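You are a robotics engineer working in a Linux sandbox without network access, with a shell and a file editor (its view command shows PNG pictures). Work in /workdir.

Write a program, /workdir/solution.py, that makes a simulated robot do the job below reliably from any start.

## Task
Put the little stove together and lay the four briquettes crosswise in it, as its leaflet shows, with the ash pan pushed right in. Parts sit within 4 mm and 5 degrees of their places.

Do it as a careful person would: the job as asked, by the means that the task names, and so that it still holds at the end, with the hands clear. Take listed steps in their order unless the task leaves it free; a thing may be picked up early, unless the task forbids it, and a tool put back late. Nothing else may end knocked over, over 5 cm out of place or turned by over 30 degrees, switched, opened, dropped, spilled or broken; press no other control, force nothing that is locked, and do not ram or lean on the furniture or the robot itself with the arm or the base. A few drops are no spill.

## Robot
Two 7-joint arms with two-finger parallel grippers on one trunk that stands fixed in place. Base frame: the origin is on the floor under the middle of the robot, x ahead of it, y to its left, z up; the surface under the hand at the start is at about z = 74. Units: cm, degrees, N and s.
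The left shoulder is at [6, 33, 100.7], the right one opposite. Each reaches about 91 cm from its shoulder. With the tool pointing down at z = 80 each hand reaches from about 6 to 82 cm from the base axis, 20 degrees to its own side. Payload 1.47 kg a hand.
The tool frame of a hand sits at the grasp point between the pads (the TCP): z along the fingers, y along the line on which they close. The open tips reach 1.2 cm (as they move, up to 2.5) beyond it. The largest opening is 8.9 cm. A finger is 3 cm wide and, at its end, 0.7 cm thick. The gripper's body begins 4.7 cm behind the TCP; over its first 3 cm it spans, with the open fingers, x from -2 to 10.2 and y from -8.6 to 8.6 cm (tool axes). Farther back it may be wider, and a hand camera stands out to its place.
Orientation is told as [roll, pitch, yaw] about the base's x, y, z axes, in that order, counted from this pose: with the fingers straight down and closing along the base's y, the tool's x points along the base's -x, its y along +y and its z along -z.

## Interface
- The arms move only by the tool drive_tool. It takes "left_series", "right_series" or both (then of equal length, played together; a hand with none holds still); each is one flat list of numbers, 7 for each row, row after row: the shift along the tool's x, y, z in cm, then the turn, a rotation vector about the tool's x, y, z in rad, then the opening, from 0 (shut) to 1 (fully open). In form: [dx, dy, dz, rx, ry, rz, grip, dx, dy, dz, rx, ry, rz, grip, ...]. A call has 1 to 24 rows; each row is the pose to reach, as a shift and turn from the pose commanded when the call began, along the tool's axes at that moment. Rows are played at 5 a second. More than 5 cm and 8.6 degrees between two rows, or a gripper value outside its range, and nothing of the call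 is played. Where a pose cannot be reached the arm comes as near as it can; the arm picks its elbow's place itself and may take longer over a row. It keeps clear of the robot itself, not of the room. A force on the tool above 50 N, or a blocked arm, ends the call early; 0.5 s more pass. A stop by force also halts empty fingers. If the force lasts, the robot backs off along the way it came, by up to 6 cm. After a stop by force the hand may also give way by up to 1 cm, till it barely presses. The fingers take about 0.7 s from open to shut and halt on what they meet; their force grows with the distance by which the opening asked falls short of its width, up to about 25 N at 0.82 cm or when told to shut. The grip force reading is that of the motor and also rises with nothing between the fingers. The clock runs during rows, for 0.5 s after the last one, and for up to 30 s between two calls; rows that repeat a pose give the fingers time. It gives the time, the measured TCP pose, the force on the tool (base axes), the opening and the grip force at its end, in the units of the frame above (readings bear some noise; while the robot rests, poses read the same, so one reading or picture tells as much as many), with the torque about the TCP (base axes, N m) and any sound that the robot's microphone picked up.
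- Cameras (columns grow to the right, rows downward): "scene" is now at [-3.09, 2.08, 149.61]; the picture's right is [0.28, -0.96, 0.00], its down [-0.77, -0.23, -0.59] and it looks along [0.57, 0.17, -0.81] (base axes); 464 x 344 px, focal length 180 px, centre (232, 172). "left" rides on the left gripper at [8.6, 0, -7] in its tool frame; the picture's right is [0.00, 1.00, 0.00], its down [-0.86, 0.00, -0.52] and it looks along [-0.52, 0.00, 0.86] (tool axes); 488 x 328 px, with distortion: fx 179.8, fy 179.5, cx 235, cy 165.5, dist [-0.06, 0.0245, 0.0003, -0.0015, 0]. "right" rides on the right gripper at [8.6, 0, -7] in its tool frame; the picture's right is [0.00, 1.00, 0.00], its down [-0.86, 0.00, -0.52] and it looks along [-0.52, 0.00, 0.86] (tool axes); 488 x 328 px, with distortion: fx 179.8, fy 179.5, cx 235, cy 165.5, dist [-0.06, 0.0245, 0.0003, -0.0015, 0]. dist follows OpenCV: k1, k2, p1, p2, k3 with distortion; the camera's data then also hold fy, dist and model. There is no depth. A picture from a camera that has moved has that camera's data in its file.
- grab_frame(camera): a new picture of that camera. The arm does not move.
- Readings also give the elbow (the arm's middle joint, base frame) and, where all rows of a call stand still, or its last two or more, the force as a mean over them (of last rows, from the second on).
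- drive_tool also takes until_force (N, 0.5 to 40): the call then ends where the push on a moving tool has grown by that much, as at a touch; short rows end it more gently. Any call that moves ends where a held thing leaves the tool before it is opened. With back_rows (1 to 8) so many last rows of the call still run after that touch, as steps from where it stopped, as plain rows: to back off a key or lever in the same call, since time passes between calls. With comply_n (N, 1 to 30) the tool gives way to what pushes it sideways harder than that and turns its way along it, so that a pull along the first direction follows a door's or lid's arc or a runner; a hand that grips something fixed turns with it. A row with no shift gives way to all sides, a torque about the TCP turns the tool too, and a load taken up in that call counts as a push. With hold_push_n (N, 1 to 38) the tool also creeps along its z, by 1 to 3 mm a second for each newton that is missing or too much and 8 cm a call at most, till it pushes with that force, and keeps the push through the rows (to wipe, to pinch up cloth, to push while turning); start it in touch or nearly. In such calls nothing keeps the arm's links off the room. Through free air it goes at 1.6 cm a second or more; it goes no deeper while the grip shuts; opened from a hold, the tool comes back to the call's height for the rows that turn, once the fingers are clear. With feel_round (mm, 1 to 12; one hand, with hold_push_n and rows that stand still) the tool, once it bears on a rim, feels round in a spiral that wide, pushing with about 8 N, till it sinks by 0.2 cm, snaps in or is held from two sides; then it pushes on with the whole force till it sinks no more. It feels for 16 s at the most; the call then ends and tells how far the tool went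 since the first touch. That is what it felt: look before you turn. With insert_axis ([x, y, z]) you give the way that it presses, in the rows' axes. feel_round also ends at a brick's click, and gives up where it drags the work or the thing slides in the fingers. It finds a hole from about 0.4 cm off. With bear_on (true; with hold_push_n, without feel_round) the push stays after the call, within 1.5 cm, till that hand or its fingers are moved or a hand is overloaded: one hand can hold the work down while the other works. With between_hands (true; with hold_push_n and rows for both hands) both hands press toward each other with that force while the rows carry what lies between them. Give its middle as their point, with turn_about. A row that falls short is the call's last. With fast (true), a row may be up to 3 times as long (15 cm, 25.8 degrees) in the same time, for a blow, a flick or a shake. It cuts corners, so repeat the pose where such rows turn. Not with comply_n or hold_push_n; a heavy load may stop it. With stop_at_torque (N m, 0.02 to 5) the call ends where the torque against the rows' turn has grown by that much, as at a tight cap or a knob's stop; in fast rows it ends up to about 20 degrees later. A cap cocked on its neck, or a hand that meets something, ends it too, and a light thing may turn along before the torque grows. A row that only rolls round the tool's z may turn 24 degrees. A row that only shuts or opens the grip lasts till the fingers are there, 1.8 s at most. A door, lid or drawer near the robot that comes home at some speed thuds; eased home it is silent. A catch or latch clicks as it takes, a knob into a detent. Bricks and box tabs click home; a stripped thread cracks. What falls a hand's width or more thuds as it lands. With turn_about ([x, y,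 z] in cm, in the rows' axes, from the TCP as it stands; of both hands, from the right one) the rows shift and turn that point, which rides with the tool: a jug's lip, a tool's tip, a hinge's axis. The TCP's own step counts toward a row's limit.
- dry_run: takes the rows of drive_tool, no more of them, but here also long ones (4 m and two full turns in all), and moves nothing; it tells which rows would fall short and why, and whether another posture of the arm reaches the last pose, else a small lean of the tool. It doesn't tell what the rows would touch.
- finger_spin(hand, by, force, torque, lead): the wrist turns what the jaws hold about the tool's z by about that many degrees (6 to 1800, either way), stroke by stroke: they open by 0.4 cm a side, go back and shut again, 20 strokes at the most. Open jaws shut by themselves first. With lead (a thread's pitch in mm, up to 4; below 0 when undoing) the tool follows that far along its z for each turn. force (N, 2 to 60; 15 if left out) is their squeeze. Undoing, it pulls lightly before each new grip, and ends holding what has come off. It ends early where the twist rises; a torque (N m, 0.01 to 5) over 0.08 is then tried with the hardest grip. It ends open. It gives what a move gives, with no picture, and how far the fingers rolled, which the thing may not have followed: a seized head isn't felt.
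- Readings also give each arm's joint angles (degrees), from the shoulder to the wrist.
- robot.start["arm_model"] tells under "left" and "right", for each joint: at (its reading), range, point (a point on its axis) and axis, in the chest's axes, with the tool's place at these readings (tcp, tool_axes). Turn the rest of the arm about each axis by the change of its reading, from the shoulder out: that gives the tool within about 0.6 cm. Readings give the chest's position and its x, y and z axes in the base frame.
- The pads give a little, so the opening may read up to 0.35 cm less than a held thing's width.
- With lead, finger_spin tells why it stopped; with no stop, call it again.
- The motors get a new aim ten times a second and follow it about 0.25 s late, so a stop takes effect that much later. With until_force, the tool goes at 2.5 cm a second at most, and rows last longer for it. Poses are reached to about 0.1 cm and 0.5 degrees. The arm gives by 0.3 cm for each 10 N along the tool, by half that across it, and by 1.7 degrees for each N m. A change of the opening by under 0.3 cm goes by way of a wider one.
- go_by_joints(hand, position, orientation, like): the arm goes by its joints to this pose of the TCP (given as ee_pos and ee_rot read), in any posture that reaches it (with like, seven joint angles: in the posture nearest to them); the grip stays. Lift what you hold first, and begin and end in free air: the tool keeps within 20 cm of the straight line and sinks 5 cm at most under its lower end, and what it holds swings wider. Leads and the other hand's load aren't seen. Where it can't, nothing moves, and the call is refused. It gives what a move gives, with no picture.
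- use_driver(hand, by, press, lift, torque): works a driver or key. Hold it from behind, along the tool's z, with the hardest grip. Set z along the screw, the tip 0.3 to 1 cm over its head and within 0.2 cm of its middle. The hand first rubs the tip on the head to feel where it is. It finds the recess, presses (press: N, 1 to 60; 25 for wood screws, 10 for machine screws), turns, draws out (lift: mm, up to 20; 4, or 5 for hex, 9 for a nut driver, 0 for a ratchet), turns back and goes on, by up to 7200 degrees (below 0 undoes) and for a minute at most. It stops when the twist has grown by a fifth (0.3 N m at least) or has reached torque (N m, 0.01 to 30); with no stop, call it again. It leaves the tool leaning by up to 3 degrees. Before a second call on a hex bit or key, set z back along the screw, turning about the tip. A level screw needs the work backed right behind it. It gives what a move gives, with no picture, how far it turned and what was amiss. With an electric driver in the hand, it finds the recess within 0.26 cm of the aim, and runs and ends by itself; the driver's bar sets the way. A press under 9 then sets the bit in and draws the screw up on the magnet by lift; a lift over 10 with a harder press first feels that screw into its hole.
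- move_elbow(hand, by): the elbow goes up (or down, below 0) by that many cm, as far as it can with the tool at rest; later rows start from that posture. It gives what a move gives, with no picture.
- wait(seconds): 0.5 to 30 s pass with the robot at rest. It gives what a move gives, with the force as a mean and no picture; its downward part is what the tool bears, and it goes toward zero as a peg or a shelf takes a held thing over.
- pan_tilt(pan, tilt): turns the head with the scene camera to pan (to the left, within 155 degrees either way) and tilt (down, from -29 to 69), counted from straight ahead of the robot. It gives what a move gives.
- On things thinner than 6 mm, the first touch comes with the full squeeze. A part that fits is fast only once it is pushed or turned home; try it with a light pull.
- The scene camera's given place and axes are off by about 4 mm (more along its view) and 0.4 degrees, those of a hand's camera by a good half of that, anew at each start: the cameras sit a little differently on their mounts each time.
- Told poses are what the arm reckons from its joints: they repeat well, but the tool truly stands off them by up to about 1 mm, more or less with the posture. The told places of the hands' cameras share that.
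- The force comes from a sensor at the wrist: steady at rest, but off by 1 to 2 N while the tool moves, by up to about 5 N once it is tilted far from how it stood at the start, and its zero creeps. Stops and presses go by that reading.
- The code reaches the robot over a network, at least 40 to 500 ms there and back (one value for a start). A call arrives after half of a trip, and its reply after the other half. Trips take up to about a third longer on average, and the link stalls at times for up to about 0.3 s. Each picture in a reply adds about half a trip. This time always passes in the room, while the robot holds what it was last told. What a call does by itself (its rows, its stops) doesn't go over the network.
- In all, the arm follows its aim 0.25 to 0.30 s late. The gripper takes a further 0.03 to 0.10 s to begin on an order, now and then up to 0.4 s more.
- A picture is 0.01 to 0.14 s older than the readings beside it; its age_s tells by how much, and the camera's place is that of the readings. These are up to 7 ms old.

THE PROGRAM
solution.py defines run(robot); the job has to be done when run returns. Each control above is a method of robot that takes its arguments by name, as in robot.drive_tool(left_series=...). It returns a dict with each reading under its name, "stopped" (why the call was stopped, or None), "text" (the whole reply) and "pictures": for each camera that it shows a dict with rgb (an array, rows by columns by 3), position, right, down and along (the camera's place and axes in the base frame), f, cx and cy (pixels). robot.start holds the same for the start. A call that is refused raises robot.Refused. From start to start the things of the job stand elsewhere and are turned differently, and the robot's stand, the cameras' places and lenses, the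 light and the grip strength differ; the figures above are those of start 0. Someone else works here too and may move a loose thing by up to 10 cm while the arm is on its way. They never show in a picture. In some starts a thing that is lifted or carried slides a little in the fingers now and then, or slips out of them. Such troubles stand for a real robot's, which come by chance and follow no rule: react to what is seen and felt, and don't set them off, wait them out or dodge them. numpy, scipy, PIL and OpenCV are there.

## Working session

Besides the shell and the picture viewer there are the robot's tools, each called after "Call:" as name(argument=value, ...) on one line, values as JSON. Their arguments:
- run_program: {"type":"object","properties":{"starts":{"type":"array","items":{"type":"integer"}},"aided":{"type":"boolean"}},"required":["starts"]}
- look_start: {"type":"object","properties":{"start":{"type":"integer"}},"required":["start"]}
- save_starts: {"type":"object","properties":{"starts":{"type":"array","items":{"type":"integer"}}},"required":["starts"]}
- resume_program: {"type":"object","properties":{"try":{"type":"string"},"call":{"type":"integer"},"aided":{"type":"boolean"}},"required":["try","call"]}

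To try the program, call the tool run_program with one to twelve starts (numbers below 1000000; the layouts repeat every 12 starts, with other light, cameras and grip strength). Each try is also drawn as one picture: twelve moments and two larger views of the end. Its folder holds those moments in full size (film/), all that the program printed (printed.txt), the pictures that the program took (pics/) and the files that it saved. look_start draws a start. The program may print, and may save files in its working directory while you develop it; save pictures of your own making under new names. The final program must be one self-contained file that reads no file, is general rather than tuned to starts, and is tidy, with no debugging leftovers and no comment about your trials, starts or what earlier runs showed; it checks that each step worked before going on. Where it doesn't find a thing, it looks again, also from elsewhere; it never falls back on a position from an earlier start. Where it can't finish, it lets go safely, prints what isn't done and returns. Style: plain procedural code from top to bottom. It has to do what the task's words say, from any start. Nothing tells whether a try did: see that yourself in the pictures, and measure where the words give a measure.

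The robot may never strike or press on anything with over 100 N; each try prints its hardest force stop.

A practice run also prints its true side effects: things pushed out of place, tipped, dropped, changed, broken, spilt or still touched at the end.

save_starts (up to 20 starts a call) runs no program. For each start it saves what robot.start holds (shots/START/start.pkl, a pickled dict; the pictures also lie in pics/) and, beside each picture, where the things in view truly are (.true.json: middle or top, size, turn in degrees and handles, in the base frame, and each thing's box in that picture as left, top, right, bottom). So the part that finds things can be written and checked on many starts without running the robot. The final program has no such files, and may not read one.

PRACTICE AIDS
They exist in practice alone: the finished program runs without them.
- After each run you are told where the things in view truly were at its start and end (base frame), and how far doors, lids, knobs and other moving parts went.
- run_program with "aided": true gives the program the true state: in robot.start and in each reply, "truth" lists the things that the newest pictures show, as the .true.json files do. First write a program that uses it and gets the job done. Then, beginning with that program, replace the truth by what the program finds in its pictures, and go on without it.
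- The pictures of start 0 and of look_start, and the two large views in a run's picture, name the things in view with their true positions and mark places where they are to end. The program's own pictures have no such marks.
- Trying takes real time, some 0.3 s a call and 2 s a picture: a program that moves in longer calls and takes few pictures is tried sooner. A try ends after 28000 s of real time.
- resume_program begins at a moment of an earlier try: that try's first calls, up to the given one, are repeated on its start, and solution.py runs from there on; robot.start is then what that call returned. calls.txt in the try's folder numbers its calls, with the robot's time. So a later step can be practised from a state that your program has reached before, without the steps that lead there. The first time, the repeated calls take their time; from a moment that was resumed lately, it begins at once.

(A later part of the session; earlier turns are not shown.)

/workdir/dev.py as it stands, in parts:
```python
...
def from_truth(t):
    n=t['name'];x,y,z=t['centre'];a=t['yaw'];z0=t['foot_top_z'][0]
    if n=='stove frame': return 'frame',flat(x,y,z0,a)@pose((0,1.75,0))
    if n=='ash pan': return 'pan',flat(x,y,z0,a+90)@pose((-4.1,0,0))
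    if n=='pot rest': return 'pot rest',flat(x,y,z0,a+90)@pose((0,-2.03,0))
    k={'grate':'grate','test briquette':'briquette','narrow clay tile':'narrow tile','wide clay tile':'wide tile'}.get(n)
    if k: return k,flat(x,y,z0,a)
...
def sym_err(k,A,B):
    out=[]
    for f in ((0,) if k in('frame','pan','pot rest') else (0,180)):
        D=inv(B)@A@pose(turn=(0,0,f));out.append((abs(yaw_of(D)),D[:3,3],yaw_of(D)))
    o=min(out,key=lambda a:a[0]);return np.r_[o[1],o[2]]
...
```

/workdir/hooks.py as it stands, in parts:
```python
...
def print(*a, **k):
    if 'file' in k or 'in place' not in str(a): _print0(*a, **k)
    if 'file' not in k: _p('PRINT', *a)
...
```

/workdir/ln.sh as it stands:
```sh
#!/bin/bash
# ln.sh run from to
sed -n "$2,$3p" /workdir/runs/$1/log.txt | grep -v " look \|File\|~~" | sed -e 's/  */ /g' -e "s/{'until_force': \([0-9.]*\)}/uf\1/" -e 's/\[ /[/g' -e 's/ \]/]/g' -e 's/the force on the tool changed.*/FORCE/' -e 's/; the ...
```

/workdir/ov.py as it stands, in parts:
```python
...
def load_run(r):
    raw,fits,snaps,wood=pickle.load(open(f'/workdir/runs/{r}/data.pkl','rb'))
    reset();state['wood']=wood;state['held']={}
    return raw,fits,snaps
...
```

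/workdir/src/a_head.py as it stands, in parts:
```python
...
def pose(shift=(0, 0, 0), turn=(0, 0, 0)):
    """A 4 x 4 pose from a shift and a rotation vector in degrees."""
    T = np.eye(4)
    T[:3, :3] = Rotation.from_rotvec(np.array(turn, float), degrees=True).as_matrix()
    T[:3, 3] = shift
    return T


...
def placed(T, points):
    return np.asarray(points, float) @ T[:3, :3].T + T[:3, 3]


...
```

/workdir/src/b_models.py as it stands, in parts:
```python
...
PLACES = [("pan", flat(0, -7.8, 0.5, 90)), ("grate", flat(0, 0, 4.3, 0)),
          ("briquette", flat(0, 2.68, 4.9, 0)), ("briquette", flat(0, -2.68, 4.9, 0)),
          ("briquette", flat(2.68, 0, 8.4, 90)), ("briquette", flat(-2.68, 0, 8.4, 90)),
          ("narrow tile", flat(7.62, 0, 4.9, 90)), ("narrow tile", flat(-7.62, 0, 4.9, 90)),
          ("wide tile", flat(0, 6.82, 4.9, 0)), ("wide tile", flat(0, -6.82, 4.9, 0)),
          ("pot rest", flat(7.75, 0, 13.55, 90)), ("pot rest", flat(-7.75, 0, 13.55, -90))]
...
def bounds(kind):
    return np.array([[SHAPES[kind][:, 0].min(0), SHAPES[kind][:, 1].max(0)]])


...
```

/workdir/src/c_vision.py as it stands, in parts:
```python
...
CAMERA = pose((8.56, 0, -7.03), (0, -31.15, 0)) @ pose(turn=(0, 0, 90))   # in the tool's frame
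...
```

```bash
cd /workdir && cat > t15.py <<'EOF'
# true grip over time for each held episode
from ov import *
np.set_printoptions(precision=2,suppress=True,linewidth=200)
NAME={'frame':'stove frame','pan':'ash pan','pot rest':'pot rest','grate':'grate','briquette':'test briquette','narrow tile':'narrow clay tile','wide tile':'wide clay tile'}
for r in sys.argv[1:]:
    raw,fits,snaps=load_run(r)
    ep=[];prev=None
    for i,f in enumerate(fits):
        if f['who']=='measure_loose': prev=None
        if f['who']!='measure_held': continue
        vid=f['ids'][-1];h,pic,op,L=raw[vid]
        told=pose(pic['position']);told[:3,:3]=np.array([pic['right'],pic['down'],pic['along']]).T
        tool=told@inv(CAMERA)
        c=[t for t in L if t['name']==NAME[f['kind']]]
        if not c: continue
        t=min(c,key=lambda t:norm(np.array(t['centre'])-placed(f['R'],bounds(f['kind'])[0].mean(0))))
        p=placed(inv(tool),t['centre'])
        if prev is None: ep.append((f['kind'],[]));prev=1
        if not ep[-1][1] or ep[-1][1][-1][0]!=vid: ep[-1][1].append((vid,p,t['tilt']))
    for k,e in ep:
        P=np.array([x[1] for x in e]);d=np.ptp(P,axis=0)
        if d.max()>0.22 or max(x[2] for x in e)>1: print(r,k,d,[(x[0],(x[1]-P[0]).round(1).tolist(),x[2]) for x in e][:9])
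EOF
OMP_NUM_THREADS=1 python t15.py 013_start{0..11} | cut -c1-330
```

```text
013_start0 wide tile [0.07 0.1  0.02] [(81, [0.0, 0.0, 0.0], 4), (82, [-0.0, 0.1, 0.0], 0), (83, [-0.0, 0.1, -0.0], 0), (84, [0.0, 0.0, 0.0], 1)]
013_start0 wide tile [0.06 0.04 0.04] [(89, [0.0, 0.0, 0.0], 10), (90, [0.1, -0.0, 0.0], 1), (91, [0.0, -0.0, -0.0], 1)]
013_start1 briquette [0.22 0.06 0.05] [(41, [0.0, 0.0, 0.0], 2), (42, [-0.2, 0.0, -0.0], 1), (43, [-0.2, 0.1, -0.0], 1)]
013_start1 narrow tile [0.27 0.1  0.07] [(65, [0.0, 0.0, 0.0], 0), (66, [0.3, -0.1, -0.0], 0), (67, [0.3, -0.1, 0.0], 0), (68, [0.2, -0.1, 0.1], 0)]
013_start1 narrow tile [0.29 0.07 0.07] [(73, [0.0, 0.0, 0.0], 0), (74, [0.3, -0.0, -0.1], 0), (75, [0.3, -0.1, -0.0], 0)]
013_start1 wide tile [0.14 0.12 0.09] [(89, [0.0, 0.0, 0.0], 8), (90, [0.0, -0.1, 0.1], 1), (91, [0.1, -0.1, 0.1], 1)]
013_start2 briquette [0.02 0.08 0.06] [(43, [0.0, 0.0, 0.0], 4), (44, [-0.0, 0.1, 0.1], 1), (45, [-0.0, 0.0, 0.0], 0)]
013_start3 briquette [0.16 0.13 0.11] [(48, [0.0, 0.0, 0.0], 0), (49, [-0.2, 0.1, 0.0], 2), (50, [-0.1, 0.1, 0.0], 2), (51, [-0.1, 0.1, 0.1], 2)]
013_start4 pan [0.23 0.06 0.11] [(18, [0.0, 0.0, 0.0], 0), (19, [-0.1, 0.0, 0.0], 0), (20, [-0.2, 0.0, 0.0], 0), (21, [-0.2, 0.1, 0.1], 0), (22, [-0.2, 0.1, 0.1], 0)]
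013_start4 wide tile [0.12 0.05 0.08] [(80, [0.0, 0.0, 0.0], 5), (81, [-0.1, 0.0, -0.1], 1), (82, [-0.1, 0.0, -0.1], 1), (83, [-0.1, 0.1, -0.0], 1)]
013_start4 wide tile [0.16 0.16 0.09] [(88, [0.0, 0.0, 0.0], 9), (89, [-0.0, 0.2, -0.0], 0), (90, [-0.0, 0.1, -0.0], 0), (91, [-0.1, 0.1, 0.0], 0), (92, [0.0, 0.1, -0.1], 0), (94, [0.1, 0.0, -0.0], 10)]
013_start4 wide tile [0.01 0.08 0.06] [(103, [0.0, 0.0, 0.0], 9), (104, [-0.0, 0.1, -0.0], 0), (105, [-0.0, 0.1, -0.1], 0)]
013_start5 briquette [0.05 0.07 0.06] [(65, [0.0, 0.0, 0.0], 1), (66, [-0.0, 0.1, -0.0], 2), (67, [-0.1, -0.0, 0.1], 2)]
013_start5 narrow tile [0.23 0.08 0.09] [(90, [0.0, 0.0, 0.0], 0), (91, [0.2, 0.1, -0.0], 1), (92, [0.2, 0.1, 0.1], 1)]
013_start5 wide tile [0.12 0.1  0.03] [(97, [0.0, 0.0, 0.0], 4), (98, [0.1, -0.1, 0.0], 0), (99, [0.1, -0.1, 0.0], 0)]
013_start5 wide tile [0.08 0.1  0.04] [(104, [0.0, 0.0, 0.0], 11), (105, [0.1, -0.1, 0.0], 0), (106, [0.1, -0.1, 0.0], 0), (107, [0.1, -0.1, 0.0], 1)]
013_start6 briquette [0.03 0.07 0.04] [(59, [0.0, 0.0, 0.0], 2), (60, [0.0, -0.0, 0.0], 0), (61, [0.0, -0.1, 0.0], 1)]
013_start6 narrow tile [0.14 0.17 0.12] [(83, [0.0, 0.0, 0.0], 0), (84, [0.0, -0.1, -0.1], 0), (85, [-0.0, -0.1, -0.0], 0), (86, [0.0, -0.1, -0.0], 2), (87, [0.0, -0.2, -0.1], 2), (88, [0.1, -0.1, -0.0], 2), (89, [0.0, -0.1, -0.0], 2), (90, [-0.0, -0.1, 0.0], 2), (91, [0.0, -0.2, -0.0], 2)]
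013_start6 narrow tile [0.05 0.22 0.11] [(115, [0.0, 0.0, 0.0], 0), (116, [-0.0, -0.2, -0.1], 0), (117, [-0.0, -0.1, -0.0], 0), (118, [-0.1, -0.1, -0.1], 0), (119, [-0.0, -0.2, -0.1], 0)]
013_start6 wide tile [0.04 0.12 0.04] [(133, [0.0, 0.0, 0.0], 4), (134, [-0.0, -0.1, -0.0], 0), (135, [-0.0, -0.1, -0.0], 0)]
013_start6 wide tile [0.07 0.17 0.03] [(140, [0.0, 0.0, 0.0], 11), (141, [-0.0, 0.2, -0.0], 0), (142, [-0.0, 0.1, -0.0], 0), (143, [-0.1, 0.2, -0.0], 0)]
013_start7 briquette [0.03 0.08 0.06] [(40, [0.0, 0.0, 0.0], 1), (41, [-0.0, -0.0, 0.1], 2), (42, [0.0, -0.1, -0.0], 2)]
013_start7 narrow tile [0.09 0.04 0.24] [(69, [0.0, 0.0, 0.0], 0), (70, [0.1, 0.0, 0.2], 0), (71, [0.1, 0.0, 0.2], 0)]
013_start7 wide tile [0.03 0.14 0.02] [(76, [0.0, 0.0, 0.0], 4), (77, [0.0, 0.1, 0.0], 0), (78, [0.0, 0.1, 0.0], 0)]
013_start7 wide tile [0.08 0.05 0.04] [(83, [0.0, 0.0, 0.0], 11), (84, [0.1, 0.0, -0.0], 0), (85, [0.0, 0.0, -0.0], 0), (86, [0.1, 0.0, -0.0], 0)]
013_start7 pot rest [0.24 0.1  0.05] [(107, [0.0, 0.0, 0.0], 0), (108, [-0.2, 0.1, 0.0], 0), (109, [-0.2, 0.1, 0.1], 0)]
013_start8 wide tile [0.08 0.1  0.06] [(79, [0.0, 0.0, 0.0], 6), (80, [-0.1, 0.1, 0.0], 0), (81, [-0.1, 0.1, 0.1], 1), (82, [-0.1, 0.1, 0.0], 0), (83, [-0.1, 0.0, 0.0], 1)]
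013_start8 wide tile [0.21 0.08 0.08] [(88, [0.0, 0.0, 0.0], 11), (89, [-0.1, 0.0, -0.0], 1), (90, [-0.1, 0.0, -0.1], 1), (91, [-0.2, 0.0, -0.1], 1), (92, [-0.1, -0.0, -0.1], 0)]
013_start9 narrow tile [0.26 0.21 0.03] [(91, [0.0, 0.0, 0.0], 0), (92, [0.2, -0.2, 0.0], 0), (93, [0.3, -0.1, 0.0], 0)]
013_start9 narrow tile [0.08 0.13 0.09] [(98, [0.0, 0.0, 0.0], 2), (99, [0.1, -0.1, 0.0], 1), (100, [0.0, -0.1, 0.0], 0), (101, [0.1, -0.1, 0.0], 0), (102, [0.0, -0.1, 0.1], 2), (103, [0.0, -0.1, 0.0], 0), (104, [0.1, -0.1, -0.0], 0)]
013_start9 wide tile [0.02 0.1  0.08] [(109, [0.0, 0.0, 0.0], 6), (110, [-0.0, -0.1, 0.1], 0), (111, [-0.0, -0.1, 0.0], 0)]
013_start9 wide tile [0.03 0.11 0.08] [(116, [0.0, 0.0, 0.0], 12), (117, [0.0, -0.1, 0.1], 1), (118, [0.0, -0.1, 0.1], 1), (119, [0.0, -0.1, 0.1], 1), (120, [0.0, -0.1, 0.1], 1)]
013_start10 briquette [0.1  0.05 0.09] [(42, [0.0, 0.0, 0.0], 1), (43, [0.1, -0.1, 0.1], 2), (44, [0.1, -0.0, 0.1], 0)]
013_start10 briquette [0.03 0.06 0.09] [(48, [0.0, 0.0, 0.0], 1), (49, [0.0, 0.1, 0.0], 1), (50, [0.0, 0.1, 0.1], 2)]
013_start10 wide tile [0.04 0.17 0.07] [(81, [0.0, 0.0, 0.0], 6), (82, [0.0, -0.1, 0.0], 1), (83, [-0.0, -0.2, 0.0], 0), (84, [0.0, -0.1, 0.1], 0)]
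013_start10 wide tile [0.12 0.17 0.08] [(89, [0.0, 0.0, 0.0], 10), (90, [0.1, -0.2, -0.0], 1), (91, [0.1, -0.1, -0.1], 1), (92, [0.1, -0.2, -0.0], 1)]
013_start11 briquette [0.11 0.04 0.47] [(88, [0.0, 0.0, 0.0], 1), (89, [0.0, -0.0, -0.1], 1), (90, [0.0, 0.0, -0.0], 1), (91, [-0.1, -0.0, 0.4], 7)]
013_start11 briquette [0.09 0.04 0.04] [(106, [0.0, 0.0, 0.0], 3), (107, [0.1, -0.0, 0.0], 3), (108, [-0.0, -0.0, 0.0], 5)]
013_start11 narrow tile [0.24 0.09 0.06] [(120, [0.0, 0.0, 0.0], 0), (121, [-0.2, -0.1, 0.0], 1), (122, [-0.2, -0.1, 0.0], 0), (123, [-0.2, -0.1, 0.0], 0), (124, [-0.2, -0.1, 0.1], 0), (125, [-0.2, -0.1, -0.0], 0)]
013_start11 wide tile [0.25 0.2  0.4 ] [(130, [0.0, 0.0, 0.0], 2), (131, [0.0, 0.1, -0.1], 0), (132, [0.1, 0.2, 0.0], 0), (133, [0.1, 0.2, -0.1], 0), (135, [-0.1, -0.0, 0.3], 4)]
```

```bash
cd /workdir && ./ln.sh 013_start11 205 232; echo; grep -n "left the tool" runs/*/log.txt | cut -c1-80; for r in 009 010 011 013; do echo == $r; grep -n ">> take" runs/${r}_start7/log.txt | head -3; done
```

```text
 369.3 #154 l 17 [40.22 30.47 100.41] [0. 19.9 107.7] F [0.3 -0.3 0.2] op 8.84 
 372.9 #156 l 13 [62.35 33.89 100.5] [0.1 20.1 -179.] F [0.7 -0.5 0.1] op 8.84 
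 375.3 #158 l 7 [57.4 5.59 100.5] [0. 20. -143.1] F [0.4 0. -0.5] op 8.84 
 375.3 found [] [('fr', 58.4, 6.0, -61), ('pa', 51.5, 2.2, 29), ('gr', 53.0, 40.6, 176), ('na', 66.3, 38.4, 91), ('na', 69.8, 38.5, 91), ('wi', 73.1, 38.6, 91), ('wi', 76.5, 38.6, 91), ('po', 58.2, -1
 375.3 >> build_in grate 
 375.3 grasp grate [53.01 40.64] 0.2 left lean -0 x -0.0 across 0
 375.3 >> take grate left 
 385.5 #160 l 8 [52.99 40.62 93.84] [0.2 -0.1 175.5] F [0.8 0.2 -0.1] op 2.99 
 385.5 fit27 loose grate share 0.92 moved [0.03 0.15 0.] [-0. 0. 0.04] ERR [0.07 0.1 0.05] -0.1 tilt 0.0/0
 385.5 fit28 loose grate share 0.92 moved [-0. 0. 0.] [-0. 0. -0.] ERR [0.07 0.1 0.05] -0.1 tilt 0.0/0
 392.1 #162 l 5 uf8 [52.95 40.46 81.72] [0. -0.1 175.7] F [0.3 0.1 0.1] op 2.99 
 392.1 fit29 loose grate share 0.94 moved [0.01 0.01 0.03] [-0.01 0.02 0.14] ERR [0.05 0.09 0.08] 0.0 tilt 0.0/0
 392.1 fit30 loose grate share 0.95 moved [0.01 0.01 0.] [-0.01 0.01 0.05] ERR [0.05 0.08 0.08] 0.0 tilt 0.0/0
 395.7 #164 l 5 uf6 [52.91 40.43 77.21] [0. -0.1 176.2] F [0.5 -0.1 -0.2] op 2.99 
 397.4 #165 l 3 [52.93 40.44 77.24] [0. 0. 176.2] F [-2.6 -0.1 6.] op 0.8 
 399.4 #166 l 5 [52.87 40.44 80.24] [0. -0.1 176.2] F [0.7 0. -5.2] op 0.8 
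 401.4 #167 l 5 [52.86 40.47 94.73] [0. -0.1 176.2] F [0.4 -0.1 -0.1] op 0.0 stopped in row 5 (left hand): the held thing left the tool
 401.4 PRINT TROUBLE grate the left hand was stopped: stopped in row 5 (left hand): the held thing left the tool
 401.4 >> let_go
 401.4 >> survey
 404.6 #168 l 12 [40.19 30.41 100.39] [-0.2 19.9 107.3] F [0. -0.2 0.] op 8.87 
 408.2 #170 l 13 [62.3 33.93 100.47] [0.2 20.1 -178.8] F [0.1 -0.4 -0.1] op 8.87 

runs/010_start7/log.txt:100: 170.4 #72 drive l 13  [49.46 -3.14 95.19] [  -0.2  
runs/010_start7/log.txt:123:<run_path>.Trouble: the left hand was stopped: stopp
runs/010_start7/log.txt:125: 170.4 PRINT <run_path>.Trouble: the left hand was s
runs/013_start11/log.txt:226: 401.4 #167 drive l 5  [52.86 40.47 94.73] [  0.   
runs/013_start11/log.txt:227: 401.4 PRINT TROUBLE grate the left hand was stoppe
== 009
52:  90.2 >> take pan left  
== 010
50:  89.0 >> take pan left  
86: 151.3 >> take grate left  
== 011
== 013
50:  93.6 >> take pan left  
98: 164.1 >> take grate left  
161: 212.7 >> take briquette right  
```

```bash
cd /workdir && for k in briquette grate pan "narrow tile" "wide tile" "pot rest"; do echo == $k; grep -h "build_in $k share" runs/013_start*/log.txt | sed -e 's/.*share//' -e 's/  */ /g' -e 's/\[ /[/g' -e 's/ \]/]/g' -e 's/moved.*ERR//' -e 's/ [0-9.]*s$//' | paste - - - | head -16; done
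```

```text
== briquette
 0.54  [-0.07 0.07 -0.02] 0.9 tilt 0.6/0	 0.58  [-0.02 -0.15 -0.01] 0.4 tilt 0.2/0	 0.68  [-0.05 -0.03 -0.01] -0.8 tilt 0.2/0
 0.72  [-0.09 -0.08 0.03] 0.2 tilt 0.0/0	 0.70  [-0.03 -0.1 0.05] 0.2 tilt 0.4/0	 0.66  [-0.08 0.04 0.08] -0.0 tilt 0.1/0
 0.69  [0.03 -0.17 0.01] -0.4 tilt 0.3/0	 0.84  [0.05 -0.16 -0.08] -0.0 tilt 0.2/0	 0.69  [-0.06 0.05 0.09] 0.1 tilt 0.2/0
 0.62  [-0.07 0.01 0.03] 1.0 tilt 0.2/0	 0.77  [-0.14 -0.06 -0.01] -0.4 tilt 0.1/0	 0.79  [-0.03 0.01 -0.01] 0.3 tilt 0.2/0
 0.64  [-0.02 0.04 0.09] 0.0 tilt 0.3/0	 0.74  [-0.05 0.04 -0.05] -0.6 tilt 0.2/0	 0.73  [-0.07 -0.1 -0.01] -0.1 tilt 0.2/0
 0.80  [0.01 -0.1 0.14] 0.4 tilt 0.4/0	 0.75  [-0.07 -0. 0.08] -0.8 tilt 0.2/0	 0.76  [0.11 0.06 -0.05] -0.6 tilt 0.3/0
 0.67  [-0.11 0. -0.03] 0.1 tilt 0.2/0	 0.65  [-0.05 0. -0.03] -0.2 tilt 0.3/0	 0.59  [0.1 -0.14 0.01] 0.2 tilt 0.4/0
 0.83  [-0.03 0.14 0.21] -0.6 tilt 0.4/0	 0.63  [0.23 -0.03 -0.04] -0.3 tilt 0.2/0	 0.65  [-0.06 0.06 0.03] 0.2 tilt 0.6/0
 0.81  [-0.06 0.06 -0.02] 0.1 tilt 0.3/0	 0.75  [0.01 -0.06 -0.02] -0.3 tilt 0.2/0	 0.78  [-0.04 0.03 -0.] 0.1 tilt 0.2/0
 0.55  [-0.01 0.01 0.04] -0.3 tilt 0.3/0	 0.79  [-0.1 0.06 0.08] 0.5 tilt 0.3/0	 0.73  [-0.03 0.05 0.07] -0.4 tilt 0.1/0
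 0.83  [-0.05 -0.02 0.09] 0.2 tilt 0.3/0	 0.71  [0.02 0.01 0.06] -0.4 tilt 0.2/0	 0.77  [0.02 0.08 -0.02] 0.1 tilt 0.0/0
 0.59  [0.03 0.1 -0.07] 0.4 tilt 0.3/0	 0.68  [-0.09 0.01 -0.06] 1.0 tilt 0.3/0	 0.66  [0.05 -0.11 -0.02] -0.1 tilt 0.2/0
 0.71  [0.03 -0.1 0.] -1.0 tilt 0.2/0	 0.69  [-0.04 -0.06 -0.04] 0.5 tilt 0.2/0	 0.62  [-0.01 0.07 0.02] 0.3 tilt 0.2/0
 0.76  [-0.04 0.04 0.07] -0.1 tilt 0.3/0	 0.81  [0.02 -0.08 -0.01] -0.3 tilt 0.1/0	 0.78  [-0.16 -0.02 -0.03] -1.0 tilt 0.2/0
 0.72  [-0.05 -0.08 -0.05] 0.3 tilt 0.4/0	 0.76  [-0.02 0.07 0.05] -0.8 tilt 0.3/0	 0.67  [0.21 0.02 0.09] -0.2 tilt 0.4/0
 0.64  [-0.14 -0.04 0.1] -0.7 tilt 0.3/0	 0.81  [-0.21 0.03 0.08] 0.5 tilt 0.2/0	
== grate
 0.90  [0.01 0.02 -0.03] -0.1 tilt 0.3/0	 0.92  [0.08 -0.13 0.01] -0.3 tilt 0.2/0	 0.89  [-0.06 0.03 0.01] -0.0 tilt 0.4/0
 0.92  [-0.04 0.07 0.01] 0.4 tilt 0.5/0	 0.89  [0.07 0.03 0.05] 0.1 tilt 0.9/0	 0.82  [-0.02 0.1 0.1] 0.0 tilt 0.1/0
 0.88  [-0.09 0.01 -0.03] 0.2 tilt 0.7/0	 0.90  [-0.06 0.16 -0.04] -0.3 tilt 0.6/0	 0.89  [-0.02 -0.04 -0.08] 0.3 tilt 0.3/0
 0.94  [0.12 -0.02 -0.02] -0.3 tilt 0.3/0	 0.90  [-0.01 -0.09 0.03] -0.4 tilt 0.5/0	 0.92  [0.08 -0.1 0.14] -0.5 tilt 0.3/0
== pan
 0.76  [0. 0.05 -0.01] -0.6 tilt 1.0/0	 0.78  [-0.04 -0.23 0.11] 0.2 tilt 1.0/0	 0.77  [0.03 -0.13 -0.02] 0.3 tilt 0.8/0
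 0.78  [-0.02 0.12 0.07] -0.3 tilt 0.8/0	 0.79  [0.06 -0.03 0.1] 0.6 tilt 0.8/0	 0.79  [-0.08 -0.01 0.11] 0.1 tilt 1.1/0
 0.77  [0.14 0.03 0.04] 0.3 tilt 1.0/0	 0.75  [0.09 -0.13 0.03] -0.4 tilt 1.1/0	 0.77  [0.12 -0.05 -0.04] 0.0 tilt 0.8/0
 0.80  [-0.04 -0.03 0.05] 0.1 tilt 1.0/0	 0.78  [0.03 -0.09 0.1] 0.3 tilt 0.9/0	 0.77  [0.1 -0.01 0.24] -0.6 tilt 0.7/0
== narrow tile
 0.89  [-0.07 0.01 -0.14] 0.2 tilt 0.6/0	 0.86  [0.01 -0.01 -0.13] -0.2 tilt 0.6/0	 0.91  [-0.2 -0.03 -0.09] -0.3 tilt 0.4/0
 0.89  [-0.13 -0.12 -0.08] -0.4 tilt 0.1/0	 0.90  [0.03 -0.09 -0.07] -0.2 tilt 0.8/0	 0.92  [0.01 -0.11 -0.18] 0.1 tilt 0.6/0
 0.89  [0.08 0.02 -0.12] 0.4 tilt 0.5/0	 0.91  [-0.03 -0.02 -0.16] 0.6 tilt 0.3/0	 0.92  [0.02 0.02 -0.09] -0.1 tilt 0.4/0
 0.89  [0.02 0.02 -0.11] -0.1 tilt 0.6/0	 0.89  [0.1 0.05 -0.15] 0.5 tilt 0.6/0	 0.90  [0.03 0.02 -0.15] 0.1 tilt 0.5/0
 0.91  [-0.06 -0.1 -0.12] -0.3 tilt 0.7/0	 0.90  [-0.05 0.03 -0.09] -0.3 tilt 0.3/0	 0.92  [-0.05 -0.05 -0.21] -0.4 tilt 0.5/0
 0.89  [0.03 0. -0.21] 0.4 tilt 0.6/0	 0.87  [-0.07 -0.11 -0.14] 0.2 tilt 0.1/0	 0.74  [0.06 -0.02 0.09] -0.1 tilt 1.0/0
 0.89  [-0.15 0.01 -0.12] 0.3 tilt 0.4/0	 0.87  [-0.08 -0. -0.12] -0.2 tilt 0.7/0	 0.88  [-0.21 -0.03 -0.01] 0.2 tilt 0.2/0
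 0.89  [-0.09 -0.11 -0.01] -0.3 tilt 0.4/0		
== wide tile
 0.90  [-0.03 -0.08 -0.17] -0.1 tilt 0.6/0	 0.91  [-0.02 -0.1 -0.11] 0.1 tilt 0.7/0	 0.89  [-0.02 -0.09 -0.19] -0.5 tilt 0.2/0
 0.90  [0.12 -0.07 -0.07] 0.1 tilt 0.6/0	 0.82  [0. -0.11 -0.17] -0.4 tilt 0.5/0	 0.91  [0.08 -0.15 -0.12] -0.3 tilt 0.2/0
 0.80  [-0.01 -0.04 -0.04] 0.4 tilt 0.7/0	 0.86  [0.01 0.09 -0.09] -1.0 tilt 0.7/0	 0.89  [-0.11 0. -0.15] -0.2 tilt 0.4/0
 0.90  [-0.12 0.09 -0.12] -0.2 tilt 0.4/0	 0.88  [0.02 -0.19 -0.14] 0.1 tilt 0.7/0	 0.84  [0.05 -0.1 -0.07] -0.2 tilt 0.8/0
 0.74  [0.07 0.02 -0.18] -0.2 tilt 0.3/0	 0.88  [-0.1 -0.04 -0.15] -0.3 tilt 0.8/0	 0.85  [-0.02 0.06 -0.13] 0.1 tilt 0.5/0
 0.89  [-0.01 0. -0.13] 0.4 tilt 0.5/0	 0.87  [0.07 0.05 -0.07] -0.4 tilt 0.1/0	 0.87  [0.13 -0. -0.07] -0.9 tilt 0.1/0
 0.80  [0.02 -0.02 0.03] 0.1 tilt 0.1/0	 0.90  [-0.15 -0.07 0.01] -0.5 tilt 0.3/0	
== pot rest
 0.84  [-0.07 0. -0.01] -0.1 tilt 0.2/0	 0.90  [0.05 0.15 0.14] 0.3 tilt 0.2/0	 0.86  [0.02 -0.1 0.1] 0.4 tilt 0.1/0
 0.88  [0.08 -0.1 0.1] 0.4 tilt 0.3/0	 0.89  [-0.06 0.11 0.07] 0.2 tilt 0.2/0	 0.85  [0.04 0.08 0.16] -0.5 tilt 0.2/0
 0.86  [0.02 -0.04 0.16] 0.0 tilt 0.2/0	 0.87  [-0.02 0.01 0.07] -0.1 tilt 0.2/0	 0.85  [-0.09 -0.05 0.02] -0.0 tilt 0.2/0
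 0.89  [-0.02 -0.03 0.12] -0.4 tilt 0.2/0	 0.88  [-0.04 -0.02 0.1] -0.4 tilt 0.2/0	 0.85  [-0.11 -0.04 0.09] 0.4 tilt 0.1/0
 0.78  [0.1 0.03 0.06] 0.2 tilt 0.2/0	 0.86  [0.03 -0.02 0.09] -0.5 tilt 0.3/0	 0.87  [-0.04 -0.01 0.08] -0.1 tilt 0.1/0
 0.85  [0.01 0.02 0.28] -0.2 tilt 0.3/0	 0.89  [-0.05 0.03 0.29] -0.2 tilt 0.1/0	
```

```bash
cd /workdir && cat > chk.py <<'EOF'
# final truth vs places (aided runs): worst errors for each run
from ov import *
np.set_printoptions(precision=2,suppress=True,linewidth=200)
def judge(L):
    T=[(from_truth(t),t) for t in L if from_truth(t)]
    F=[r[1] for r,t in T if r[0]=='frame'][0];out=[]
    for k,S in PLACES:
        c=[(r[1],t) for r,t in T if r[0]==k]
        if not c: out.append((k,None));continue
        P,t=min(c,key=lambda c:norm((inv(F@S)@c[0])[:3,3]))
        e=sym_err(k,P,F@S);out.append((k,e,t['tilt']))
    return out
if __name__=='__main__':
  for r in sys.argv[1:]:
    raw,fits,snaps=load_run(r);seen={}
    L=raw[-1][3]
    if not L: print(r,'no truth');continue
    print(r,' '.join('%s:%s'%(o[0][0]+o[0][-4],'-' if o[1] is None else '%.2f/%.0f/%.0f'%(norm(o[1][:3]),abs(o[1][3]),o[2])) for o in judge(L)))
EOF
OMP_NUM_THREADS=1 python chk.py 013_start{0..11}
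```

```text
Traceback (most recent call last):
  File "/workdir/chk.py", line 18, in <module>
    print(r,' '.join('%s:%s'%(o[0][0]+o[0][-4],'-' if o[1] is None else '%.2f/%.0f/%.0f'%(norm(o[1][:3]),abs(o[1][3]),o[2])) for o in judge(L)))
            ~~~~~~~~^^^^^^^^^^^^^^^^^^^^^^^^^^^^^^^^^^^^^^^^^^^^^^^^^^^^^^^^^^^^^^^^^^^^^^^^^^^^^^^^^^^^^^^^^^^^^^^^^^^^^^^^^^^^^^^^^^^^^^^^^^^
  File "/workdir/chk.py", line 18, in <genexpr>
    print(r,' '.join('%s:%s'%(o[0][0]+o[0][-4],'-' if o[1] is None else '%.2f/%.0f/%.0f'%(norm(o[1][:3]),abs(o[1][3]),o[2])) for o in judge(L)))
                                      ~~~~^^^^
IndexError: string index out of range
```

```bash
cd /workdir && sed -i "s/o\[0\]\[0\]+o\[0\]\[-4\]/o[0][:2]/" chk.py && OMP_NUM_THREADS=1 python chk.py 013_start{0..11}; ./ln.sh 013_start0 640 658; ./ln.sh 013_start0 700 719;
```

```text
013_start0 pa:0.11/0/0 gr:0.13/0/0 br:0.20/0/0 br:0.13/0/0 br:0.15/0/0 br:0.17/0/0 na:0.17/0/0 na:0.10/0/0 wi:0.12/0/0 wi:0.11/0/0 po:0.13/0/0 po:0.06/1/0
013_start1 pa:0.02/0/0 gr:0.19/0/0 br:0.19/0/0 br:0.23/1/0 br:0.19/0/0 br:0.25/1/0 na:0.11/0/0 na:0.23/0/0 wi:0.15/0/0 wi:0.11/0/0 po:0.08/1/0 po:0.16/1/0
013_start2 pa:0.12/0/0 gr:0.12/0/0 br:0.18/1/0 br:0.18/0/0 br:0.13/1/0 br:0.11/0/0 na:0.13/0/0 na:0.18/0/0 wi:0.12/0/0 wi:0.13/0/0 po:0.11/0/0 po:0.12/0/0
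013_start3 pa:0.17/1/0 gr:0.13/0/0 br:0.27/0/0 br:0.14/1/0 br:0.15/0/0 br:4.94/90/0 na:23.81/89/0 na:18.02/89/0 wi:19.62/1/0 wi:32.37/1/0 po:21.10/159/0 po:28.57/21/0
013_start4 pa:0.02/0/0 gr:0.16/0/0 br:0.12/0/0 br:0.15/0/0 br:0.17/0/0 br:0.16/0/0 na:0.17/0/0 na:0.13/0/0 wi:0.10/0/0 wi:0.16/0/0 po:0.09/0/0 po:0.06/0/0
013_start5 pa:0.09/0/0 gr:0.12/0/0 br:0.16/0/0 br:0.14/1/0 br:0.11/0/0 br:0.15/0/0 na:0.10/0/0 na:0.17/0/0 wi:0.21/0/0 wi:0.16/0/0 po:0.07/0/0 po:0.11/0/0
013_start6 pa:0.20/1/0 gr:0.12/0/0 br:0.11/1/0 br:0.14/0/0 br:0.17/0/0 br:0.13/0/0 na:0.16/1/0 na:0.13/0/0 wi:0.15/1/0 wi:0.14/0/0 po:0.08/0/0 po:15.45/180/0
013_start7 pa:0.06/0/0 gr:0.18/0/0 br:0.18/0/0 br:0.21/1/0 br:0.11/0/0 br:0.13/0/0 na:0.20/0/0 na:0.16/0/0 wi:0.15/0/0 wi:0.14/0/0 po:0.09/0/0 po:0.07/0/0
013_start8 pa:0.12/0/0 gr:0.11/0/0 br:0.12/0/0 br:0.15/0/0 br:0.16/0/0 br:0.12/0/0 na:0.16/1/0 na:0.11/1/0 wi:0.15/0/0 wi:0.13/0/0 po:0.09/0/0 po:0.06/0/0
013_start9 pa:0.05/0/0 gr:0.14/0/0 br:0.19/0/0 br:0.24/0/0 br:0.15/0/0 br:0.22/0/0 na:0.14/0/0 na:0.19/0/0 wi:0.17/0/0 wi:0.11/0/0 po:0.06/0/0 po:0.06/0/0
013_start10 pa:0.15/0/0 gr:0.12/0/0 br:0.11/0/0 br:0.18/1/0 br:0.11/1/0 br:0.15/0/0 na:0.12/1/0 na:0.13/0/0 wi:0.11/1/0 wi:0.14/1/0 po:0.08/0/0 po:0.08/0/0
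013_start11 pa:0.18/0/0 gr:0.12/0/0 br:0.11/0/0 br:0.11/0/0 br:0.22/3/0 br:0.35/1/0 na:0.13/0/0 na:0.15/0/0 wi:30.79/27/0 wi:41.57/27/0 po:20.60/63/0 po:22.77/29/0
 705.4 #313 r 5 [59.62 -23.8 79.59] [-0.2 0. -86.] F [0.2 -0.4 -2.5] op 1.79 
 707.3 #314 r 5 [59.58 -23.83 94.11] [-0.3 0. -86.] F [0.4 -0.5 -2.9] op 1.79 
 707.3 fit187 held pot rest share 0.88 moved [0.1 -0.03 0.07] [0.05 -0. -0.12] ERR [-0. -0.09 0.04] -0.1 tilt 0.2/0
 707.3 fit188 held pot rest share 0.88 moved [0.1 -0.03 0.07] [0.08 -0.02 -0.12] ERR [0. -0.09 0.03] -0.1 tilt 0.1/0
 707.3 >> lower_in right 
 712.2 #316 r 12 [56.5 12.45 94.19] [-0.2 0.2 -161.9] F [0.1 -0.4 -2.4] op 1.79 
 712.2 fit189 held pot rest share 0.76 moved [0.04 -0.02 -0.05] [-0.04 2.4 -0.05] ERR [-0.04 -0.09 -0.13] 0.1 tilt 2.7/0
 712.2 fit190 held pot rest share 0.78 moved [0.08 -0.02 0.09] [0.14 0.19 -0.11] ERR [0. -0.09 0.01] 0.1 tilt 0.5/0
 712.2 fit191 frame frame share 0.50 moved [0.06 0.05 0.01] [0. -0. 0.05] ERR [-0.06 0. -0.06] 0.2 tilt 0.0/0
 712.2 >> line_up right False
 714.6 #318 r 2 uf5 [56.48 12.43 92.25] [-0.1 -0.3 -161.9] F [0.2 -0.4 -2.4] op 1.79 
 714.6 fit192 held pot rest share 0.85 moved [0.06 -0.03 0.14] [0. 0.3 -0.14] ERR [-0.02 -0.06 0.09] 0.1 tilt 0.2/0
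 714.6 fit193 held pot rest share 0.86 moved [0.08 -0.02 0.1] [0.16 0.14 -0.15] ERR [0. -0.05 0.05] 0.1 tilt 0.2/0
 714.6 fit194 frame frame share 0.35 moved [0.03 -0.04 0.03] [0.01 -0.03 0.05] ERR [-0.03 -0.04 -0.03] 0.3 tilt 0.0/0
 714.6 PRINT TROUBLE pot rest the frame is not where it was
 714.6 >> let_go
 785.1 #349 r 3 [59.71 -23.81 76.66] [-0.2 -0.4 -86.3] F [-0.4 -0.7 0.4] op 1.79 
 787.1 #350 r 5 [59.7 -23.8 79.65] [-0.4 -0.4 -86.3] F [-0.1 -0.2 -2.9] op 1.79 
 789.2 #351 r 5 [59.73 -23.77 94.12] [-0.2 -0.3 -86.2] F [0.1 -0.6 -3.] op 1.79 
 789.2 fit201 held pot rest share 0.88 moved [0.04 -0.03 -0.02] [0.04 0.33 -0.07] ERR [-0.02 -0.1 0.01] -0.3 tilt 0.1/0
 789.2 fit202 held pot rest share 0.88 moved [0.04 -0.03 -0.02] [0.07 0.22 -0.07] ERR [-0.02 -0.1 0.01] -0.3 tilt 0.0/0
 789.2 >> lower_in right 
 793.5 #353 r 12 [56.28 12.57 94.04] [0. 0. -161.4] F [0.2 -0.4 -2.4] op 1.79 
 793.5 fit203 held pot rest share 0.80 moved [-0.02 -0.02 -0.15] [0. 2.71 -0.01] ERR [-0.04 -0.06 -0.13] 0.3 tilt 2.5/0
 793.5 fit204 held pot rest share 0.80 moved [0.02 -0.02 0.04] [0.07 0.17 -0.08] ERR [-0.01 -0.06 0.06] 0.2 tilt 0.1/0
 793.5 fit205 frame frame share 0.46 moved [0.04 0.03 0.] [-0.01 -0. -0.28] ERR [-0.05 0.01 -0.02] -0.0 tilt 0.0/0
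 793.5 >> line_up right False
 795.8 #355 r 2 uf5 [56.41 12.53 92.15] [0. -0.5 -161.8] F [0. -0.4 -2.6] op 1.79 
 795.8 fit206 held pot rest share 0.87 moved [-0. -0.03 0.05] [0.03 0.6 -0.09] ERR [-0. -0.07 0.06] 0.1 tilt 0.2/0
 795.8 fit207 held pot rest share 0.87 moved [0.01 -0.02 0.02] [0.17 0.38 -0.1] ERR [0.02 -0.06 0.04] 0.1 tilt 0.1/0
 795.8 fit208 frame frame share 0.42 moved [0.02 -0.05 -0.01] [-0.03 0.01 0.3] ERR [-0.02 -0.04 -0.03] 0.3 tilt 0.0/0
 795.8 PRINT TROUBLE pot rest the frame is not where it was
 795.8 >> let_go
```

```bash
cd /workdir && OMP_NUM_THREADS=1 python ov.py 013_start0 2 1.6 191+190 194+193
```

```text
(no output)
```

View /workdir/pics/m.png

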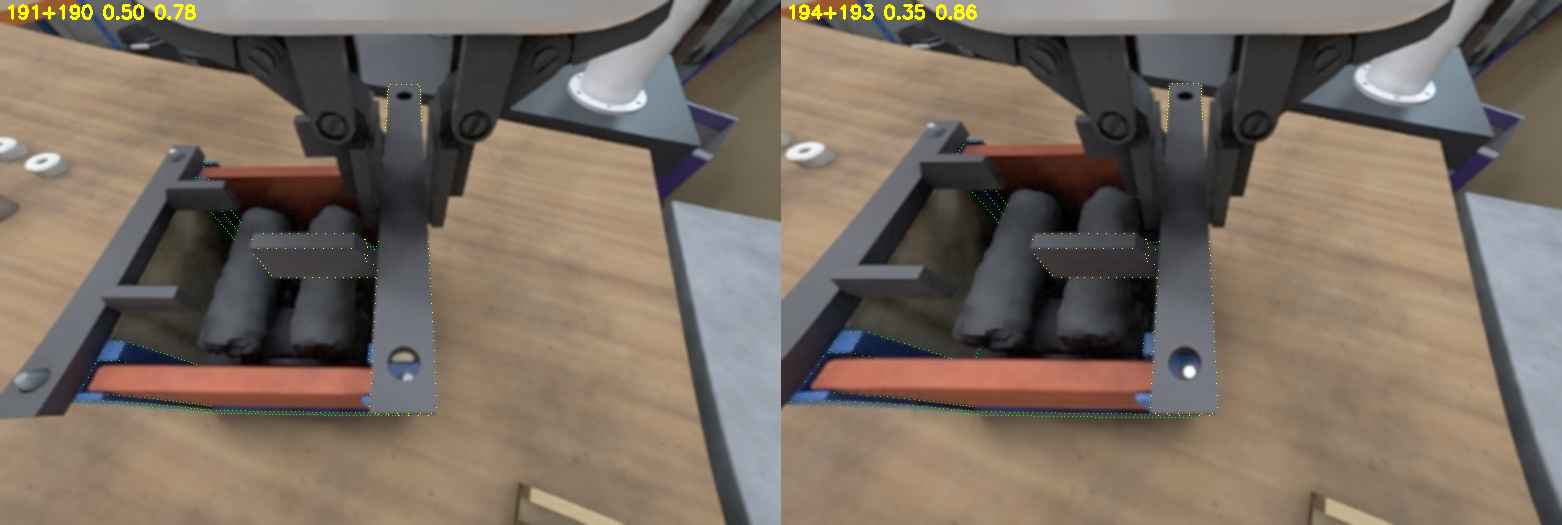

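```bash
cd /workdir && ./ln.sh 013_start7 622 633; ./ln.sh 013_start10 583 594; echo; ./ln.sh 013_start6 490 622 | grep -v "held\|frame frame" | cut -c1-150
```

```text
 604.8 grasp pot rest [57.5 -22.88] 2.0 right lean -0 x 0.0 across 0
 604.8 >> take pot rest right 
 611.0 #292 r 23 [57.49 -22.99 93.9] [0.2 0. 90.1] F [0. -0.5 0.] op 3.57 
 611.0 fit190 loose pot rest share 0.89 moved [0.01 -0.02 -0.] [-0. 0. -0.03] ERR [-0.12 -0.09 0.06] 0.1 tilt 0.0/0
 611.0 fit191 loose pot rest share 0.89 moved [-0. 0. -0.] [-0. 0.01 0.] ERR [-0.12 -0.09 0.06] 0.1 tilt 0.0/0
 617.5 #294 r 5 uf8 [57.43 -22.94 81.22] [0. 0. 90.] F [-0.1 0.1 -0.1] op 3.57 
 617.5 fit192 loose pot rest share 0.48 moved [-0. -0. -0.] [-0. 0.01 0.01] ERR [-2.66 6.12 0.06] 2.1 tilt 0.0/0
 617.5 fit193 loose pot rest share 0.00 moved [-0. -0. 0.] [0. -0. 0.] ERR [-2.66 6.12 0.06] 2.1 tilt 0.0/0
 617.5 PRINT TROUBLE pot rest the pot rest is not where it was
 617.5 >> let_go
 593.0 #286 l 13 [36.1 55.05 105.88] [0.2 0. -144.1] F [-0.6 0.1 0.2] op 1.85 
 594.3 #287 go_by l 0 {'position': [36, 55, 106]} [36.02 55.04 105.95] [0.1 0.1 -144.2] F [-0.5 0. 0.8] op 1.85 
 598.9 #288 r 15 [40.78 -12.86 93.67] [-0.3 -0.5 -102.3] F [0.6 -0.6 -0.3] op 3.6 
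 598.9 fit166 loose pot rest share 0.93 moved [0.02 -0.01 0.01] [0. -0. 0.14] ERR [0.01 -0.01 0.08] -0.1 tilt 0.0/0
 598.9 fit167 loose pot rest share 0.93 moved [0. -0. 0.01] [0. -0. -0.] ERR [0.01 -0.01 0.09] -0.1 tilt 0.0/0
 605.1 #290 r 5 uf8 [40.94 -12.71 81.19] [-0.1 0.1 -101.9] F [0.6 -0.6 -0.2] op 3.6 
 605.1 fit168 loose pot rest share 0.50 moved [0. -0. 0.01] [0. -0. -0.] ERR [7.9 -3.45 0.09] -0.1 tilt 0.0/0
 605.1 fit169 loose pot rest share 0.01 moved [-0. -0. 0.] [0. 0. -0.] ERR [7.9 -3.45 0.09] -0.1 tilt 0.0/0
 605.1 PRINT TROUBLE pot rest the pot rest is not where it was
 605.1 >> let_go

 657.4 misfit 0.05 [-0.05 0.01 -0.05] [0.25 0.14 -0.05]
 657.4 >> sink left 3
 660.0 #271 l 6 uf3 [59.19 6.4 96.37] [0.2 2.1 -139.2] F [0.9 -0.1 -2.2] op 1.21 stopped in row 6 (left hand): FORCE
 661.4 #272 l 2 [59.29 6.46 97.43] [0.2 2.1 -139.2] F [0.2 -0.2 -2.9] op 1.21 
 661.4 >> line_up left True
 662.4 #273 l 1 uf5 [59.22 6.3 97.45] [0.2 2.1 -139.2] F [0.1 -0.1 -2.6] op 1.21 
 662.4 misfit 0.16 [-0.11 0.15 0.02] [0.27 0.11 -0.05]
 664.2 #275 l 1 uf5 [59.17 6.3 97.42] [-0.4 1.9 -139.2] F [0.5 -0.4 -3.2] op 1.21 
 664.2 misfit 0.06 [-0.06 0.02 0.01] [-0.1 -0.07 -0.]
 664.2 >> sink left 3
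 667.0 #277 l 7 uf3 [59.14 6.32 96.37] [-0.2 1.9 -139.2] F [0.4 0.4 -2.4] op 1.21 stopped in row 7 (left hand): FORCE
 668.3 #278 l 2 [59.22 6.34 97.43] [-0.2 1.9 -139.2] F [0.6 0.1 -2.7] op 1.21 
 668.3 >> line_up left True
 669.4 #279 l 1 uf5 [59.4 6.51 97.47] [-0.2 1.9 -139.2] F [0.2 -0.1 -2.4] op 1.21 
 669.4 misfit 0.12 [-0.12 0.01 0.] [-0.06 0.04 -0.05]
 671.1 #281 l 1 uf5 [59.38 6.49 97.46] [-0.2 1.9 -139.2] F [0.4 -0.1 -2.5] op 1.21 
 671.1 misfit 0.11 [-0.11 0.02 0.02] [-0.03 0.01 -0.06]
 672.8 #283 l 1 uf5 [59.31 6.35 97.5] [-0.2 1.9 -139.2] F [0.5 0.2 -3.] op 1.21 
 672.8 misfit 0.09 [0.01 0.09 0.06] [-0.02 -0.05 0.01]
 674.5 #285 l 1 uf5 [59.28 6.51 97.4] [-0.2 1.9 -139.2] F [0.1 -0.1 -2.7] op 1.21 
 674.5 misfit 0.05 [-0.05 -0.03 -0.01] [0. 0.1 0.03]
 674.5 >> sink left 3
 677.1 #287 l 6 uf3 [59.32 6.45 96.39] [-0.3 1.9 -139.2] F [0.1 -0.1 -2.8] op 1.21 stopped in row 5 (left hand): FORCE
 678.4 #288 l 2 [59.24 6.49 97.43] [-0.1 2.4 -139.2] F [0. -0.2 -2.4] op 1.21 
 678.4 >> line_up left True
 679.5 #289 l 1 uf5 [59.31 6.29 97.42] [-0.1 2.4 -139.3] F [0.4 0.1 -2.8] op 1.21 
 679.5 misfit 0.10 [-0.1 0.04 0.01] [0.12 0.51 -0.15]
 681.2 #291 l 1 uf5 [59.34 6.32 97.38] [-0.3 1.9 -139.3] F [0.3 -0.4 -2.6] op 1.21 
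 681.2 misfit 0.06 [-0.06 0.04 -0.03] [-0.05 -0.01 -0.13]
 681.2 >> sink left 3
 683.7 #293 l 6 uf3 [59.33 6.33 96.59] [-0.3 1.9 -139.3] F [0. -0.3 -2.9] op 1.21 stopped in row 5 (left hand): FORCE
 684.8 #294 l 1 [59.31 6.25 97.31] [0.2 2.1 -139.2] F [0.3 0. -2.6] op 1.21 
 684.8 >> line_up left True
 685.8 #295 l 1 uf5 [59.15 6.45 97.41] [0.3 2.1 -139.2] F [0.1 0.3 -2.8] op 1.21 
 685.8 misfit 0.14 [-0.04 0.12 -0.02] [0.47 0.2 -0.16]
 687.6 #297 l 1 uf5 [59.15 6.43 97.39] [0.2 2.1 -139.2] F [0.5 0.3 -2.8] op 1.21 
 687.6 misfit 0.11 [-0.04 0.1 -0.04] [0.51 0.21 -0.15]
 689.3 #299 l 1 uf5 [59.13 6.54 97.41] [-0.4 1.8 -139.3] F [0.1 0.1 -3.] op 1.21 
 689.3 misfit 0.11 [-0.03 -0.1 -0.02] [-0.15 -0.06 -0.16]
 691.0 #301 l 1 uf5 [59.16 6.44 97.44] [-0.4 1.8 -138.8] F [0.4 -0.1 -2.7] op 1.21 
 691.0 misfit 0.04 [0.03 -0. -0.] [-0.14 -0.09 0.33]
 691.0 >> sink left 3
 693.6 #303 l 6 uf3 [59.2 6.44 96.37] [-0.5 1.8 -138.8] F [0.3 0.3 -2.6] op 1.21 stopped in row 5 (left hand): FORCE
 694.9 #304 l 2 [59.21 6.49 97.47] [-0.3 2.2 -139.3] F [0.5 0.1 -2.2] op 1.21 
 694.9 >> line_up left True
 696.0 #305 l 1 uf5 [59.16 6.25 97.45] [-0.3 2.2 -139.3] F [0.4 -0.3 -2.8] op 1.21 
 696.0 misfit 0.16 [-0.15 0.08 0.04] [-0.03 0.4 -0.14]
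 697.7 #307 l 1 uf5 [59.11 6.33 97.44] [0.1 2. -139.3] F [0.2 -0.2 -2.6] op 1.21 
 697.7 misfit 0.09 [-0.09 0.08 0.03] [0.39 0.23 -0.16]
 699.5 #309 l 1 uf5 [59.03 6.27 97.34] [-0.3 1.8 -139.3] F [0.5 -0.2 -2.4] op 1.21 
 699.5 misfit 0.49 [-0.49 -0.04 0.24] [0.02 2.01 -0.18]
 701.2 #311 l 1 uf5 [58.96 6.2 97.18] [-0.3 -0.4 -139.3] F [0.5 0. -2.3] op 1.21 
 701.2 misfit 0.06 [0.06 -0.01 0.06] [-0.01 -0.27 -0.33]
 701.2 >> sink left 3
 704.2 #313 l 7 uf3 [58.99 6.17 95.66] [-0.3 0. -139.3] F [0.1 0.5 -2.6] op 1.21 stopped in row 7 (left hand): FORCE
 705.5 #314 l 2 [58.96 6.18 97.08] [-0.4 -0.4 -138.9] F [0.4 0.4 -2.7] op 1.21 
 705.5 >> line_up left True
 706.6 #315 l 1 uf5 [59.3 6.47 97.04] [-0.3 -0.3 -139.] F [0.5 0.1 -2.7] op 1.21 
 706.6 misfit 0.03 [-0.01 -0.02 -0.09] [-0.03 -0.34 0.07]
 706.6 >> sink left 3
 709.0 #317 l 6 uf3 [59.2 6.39 96.29] [-0.4 -0.7 -139.1] F [-1.2 -0.5 -3.1] op 1.21 stopped in row 5 (left hand): FORCE
 710.1 #318 l 1 [59.42 6.61 97.14] [-0.2 0.3 -138.8] F [0.3 0.4 -2.5] op 1.21 
 710.1 PRINT TROUBLE narrow tile the narrow tile catches on its way down
 710.1 >> let_go
```

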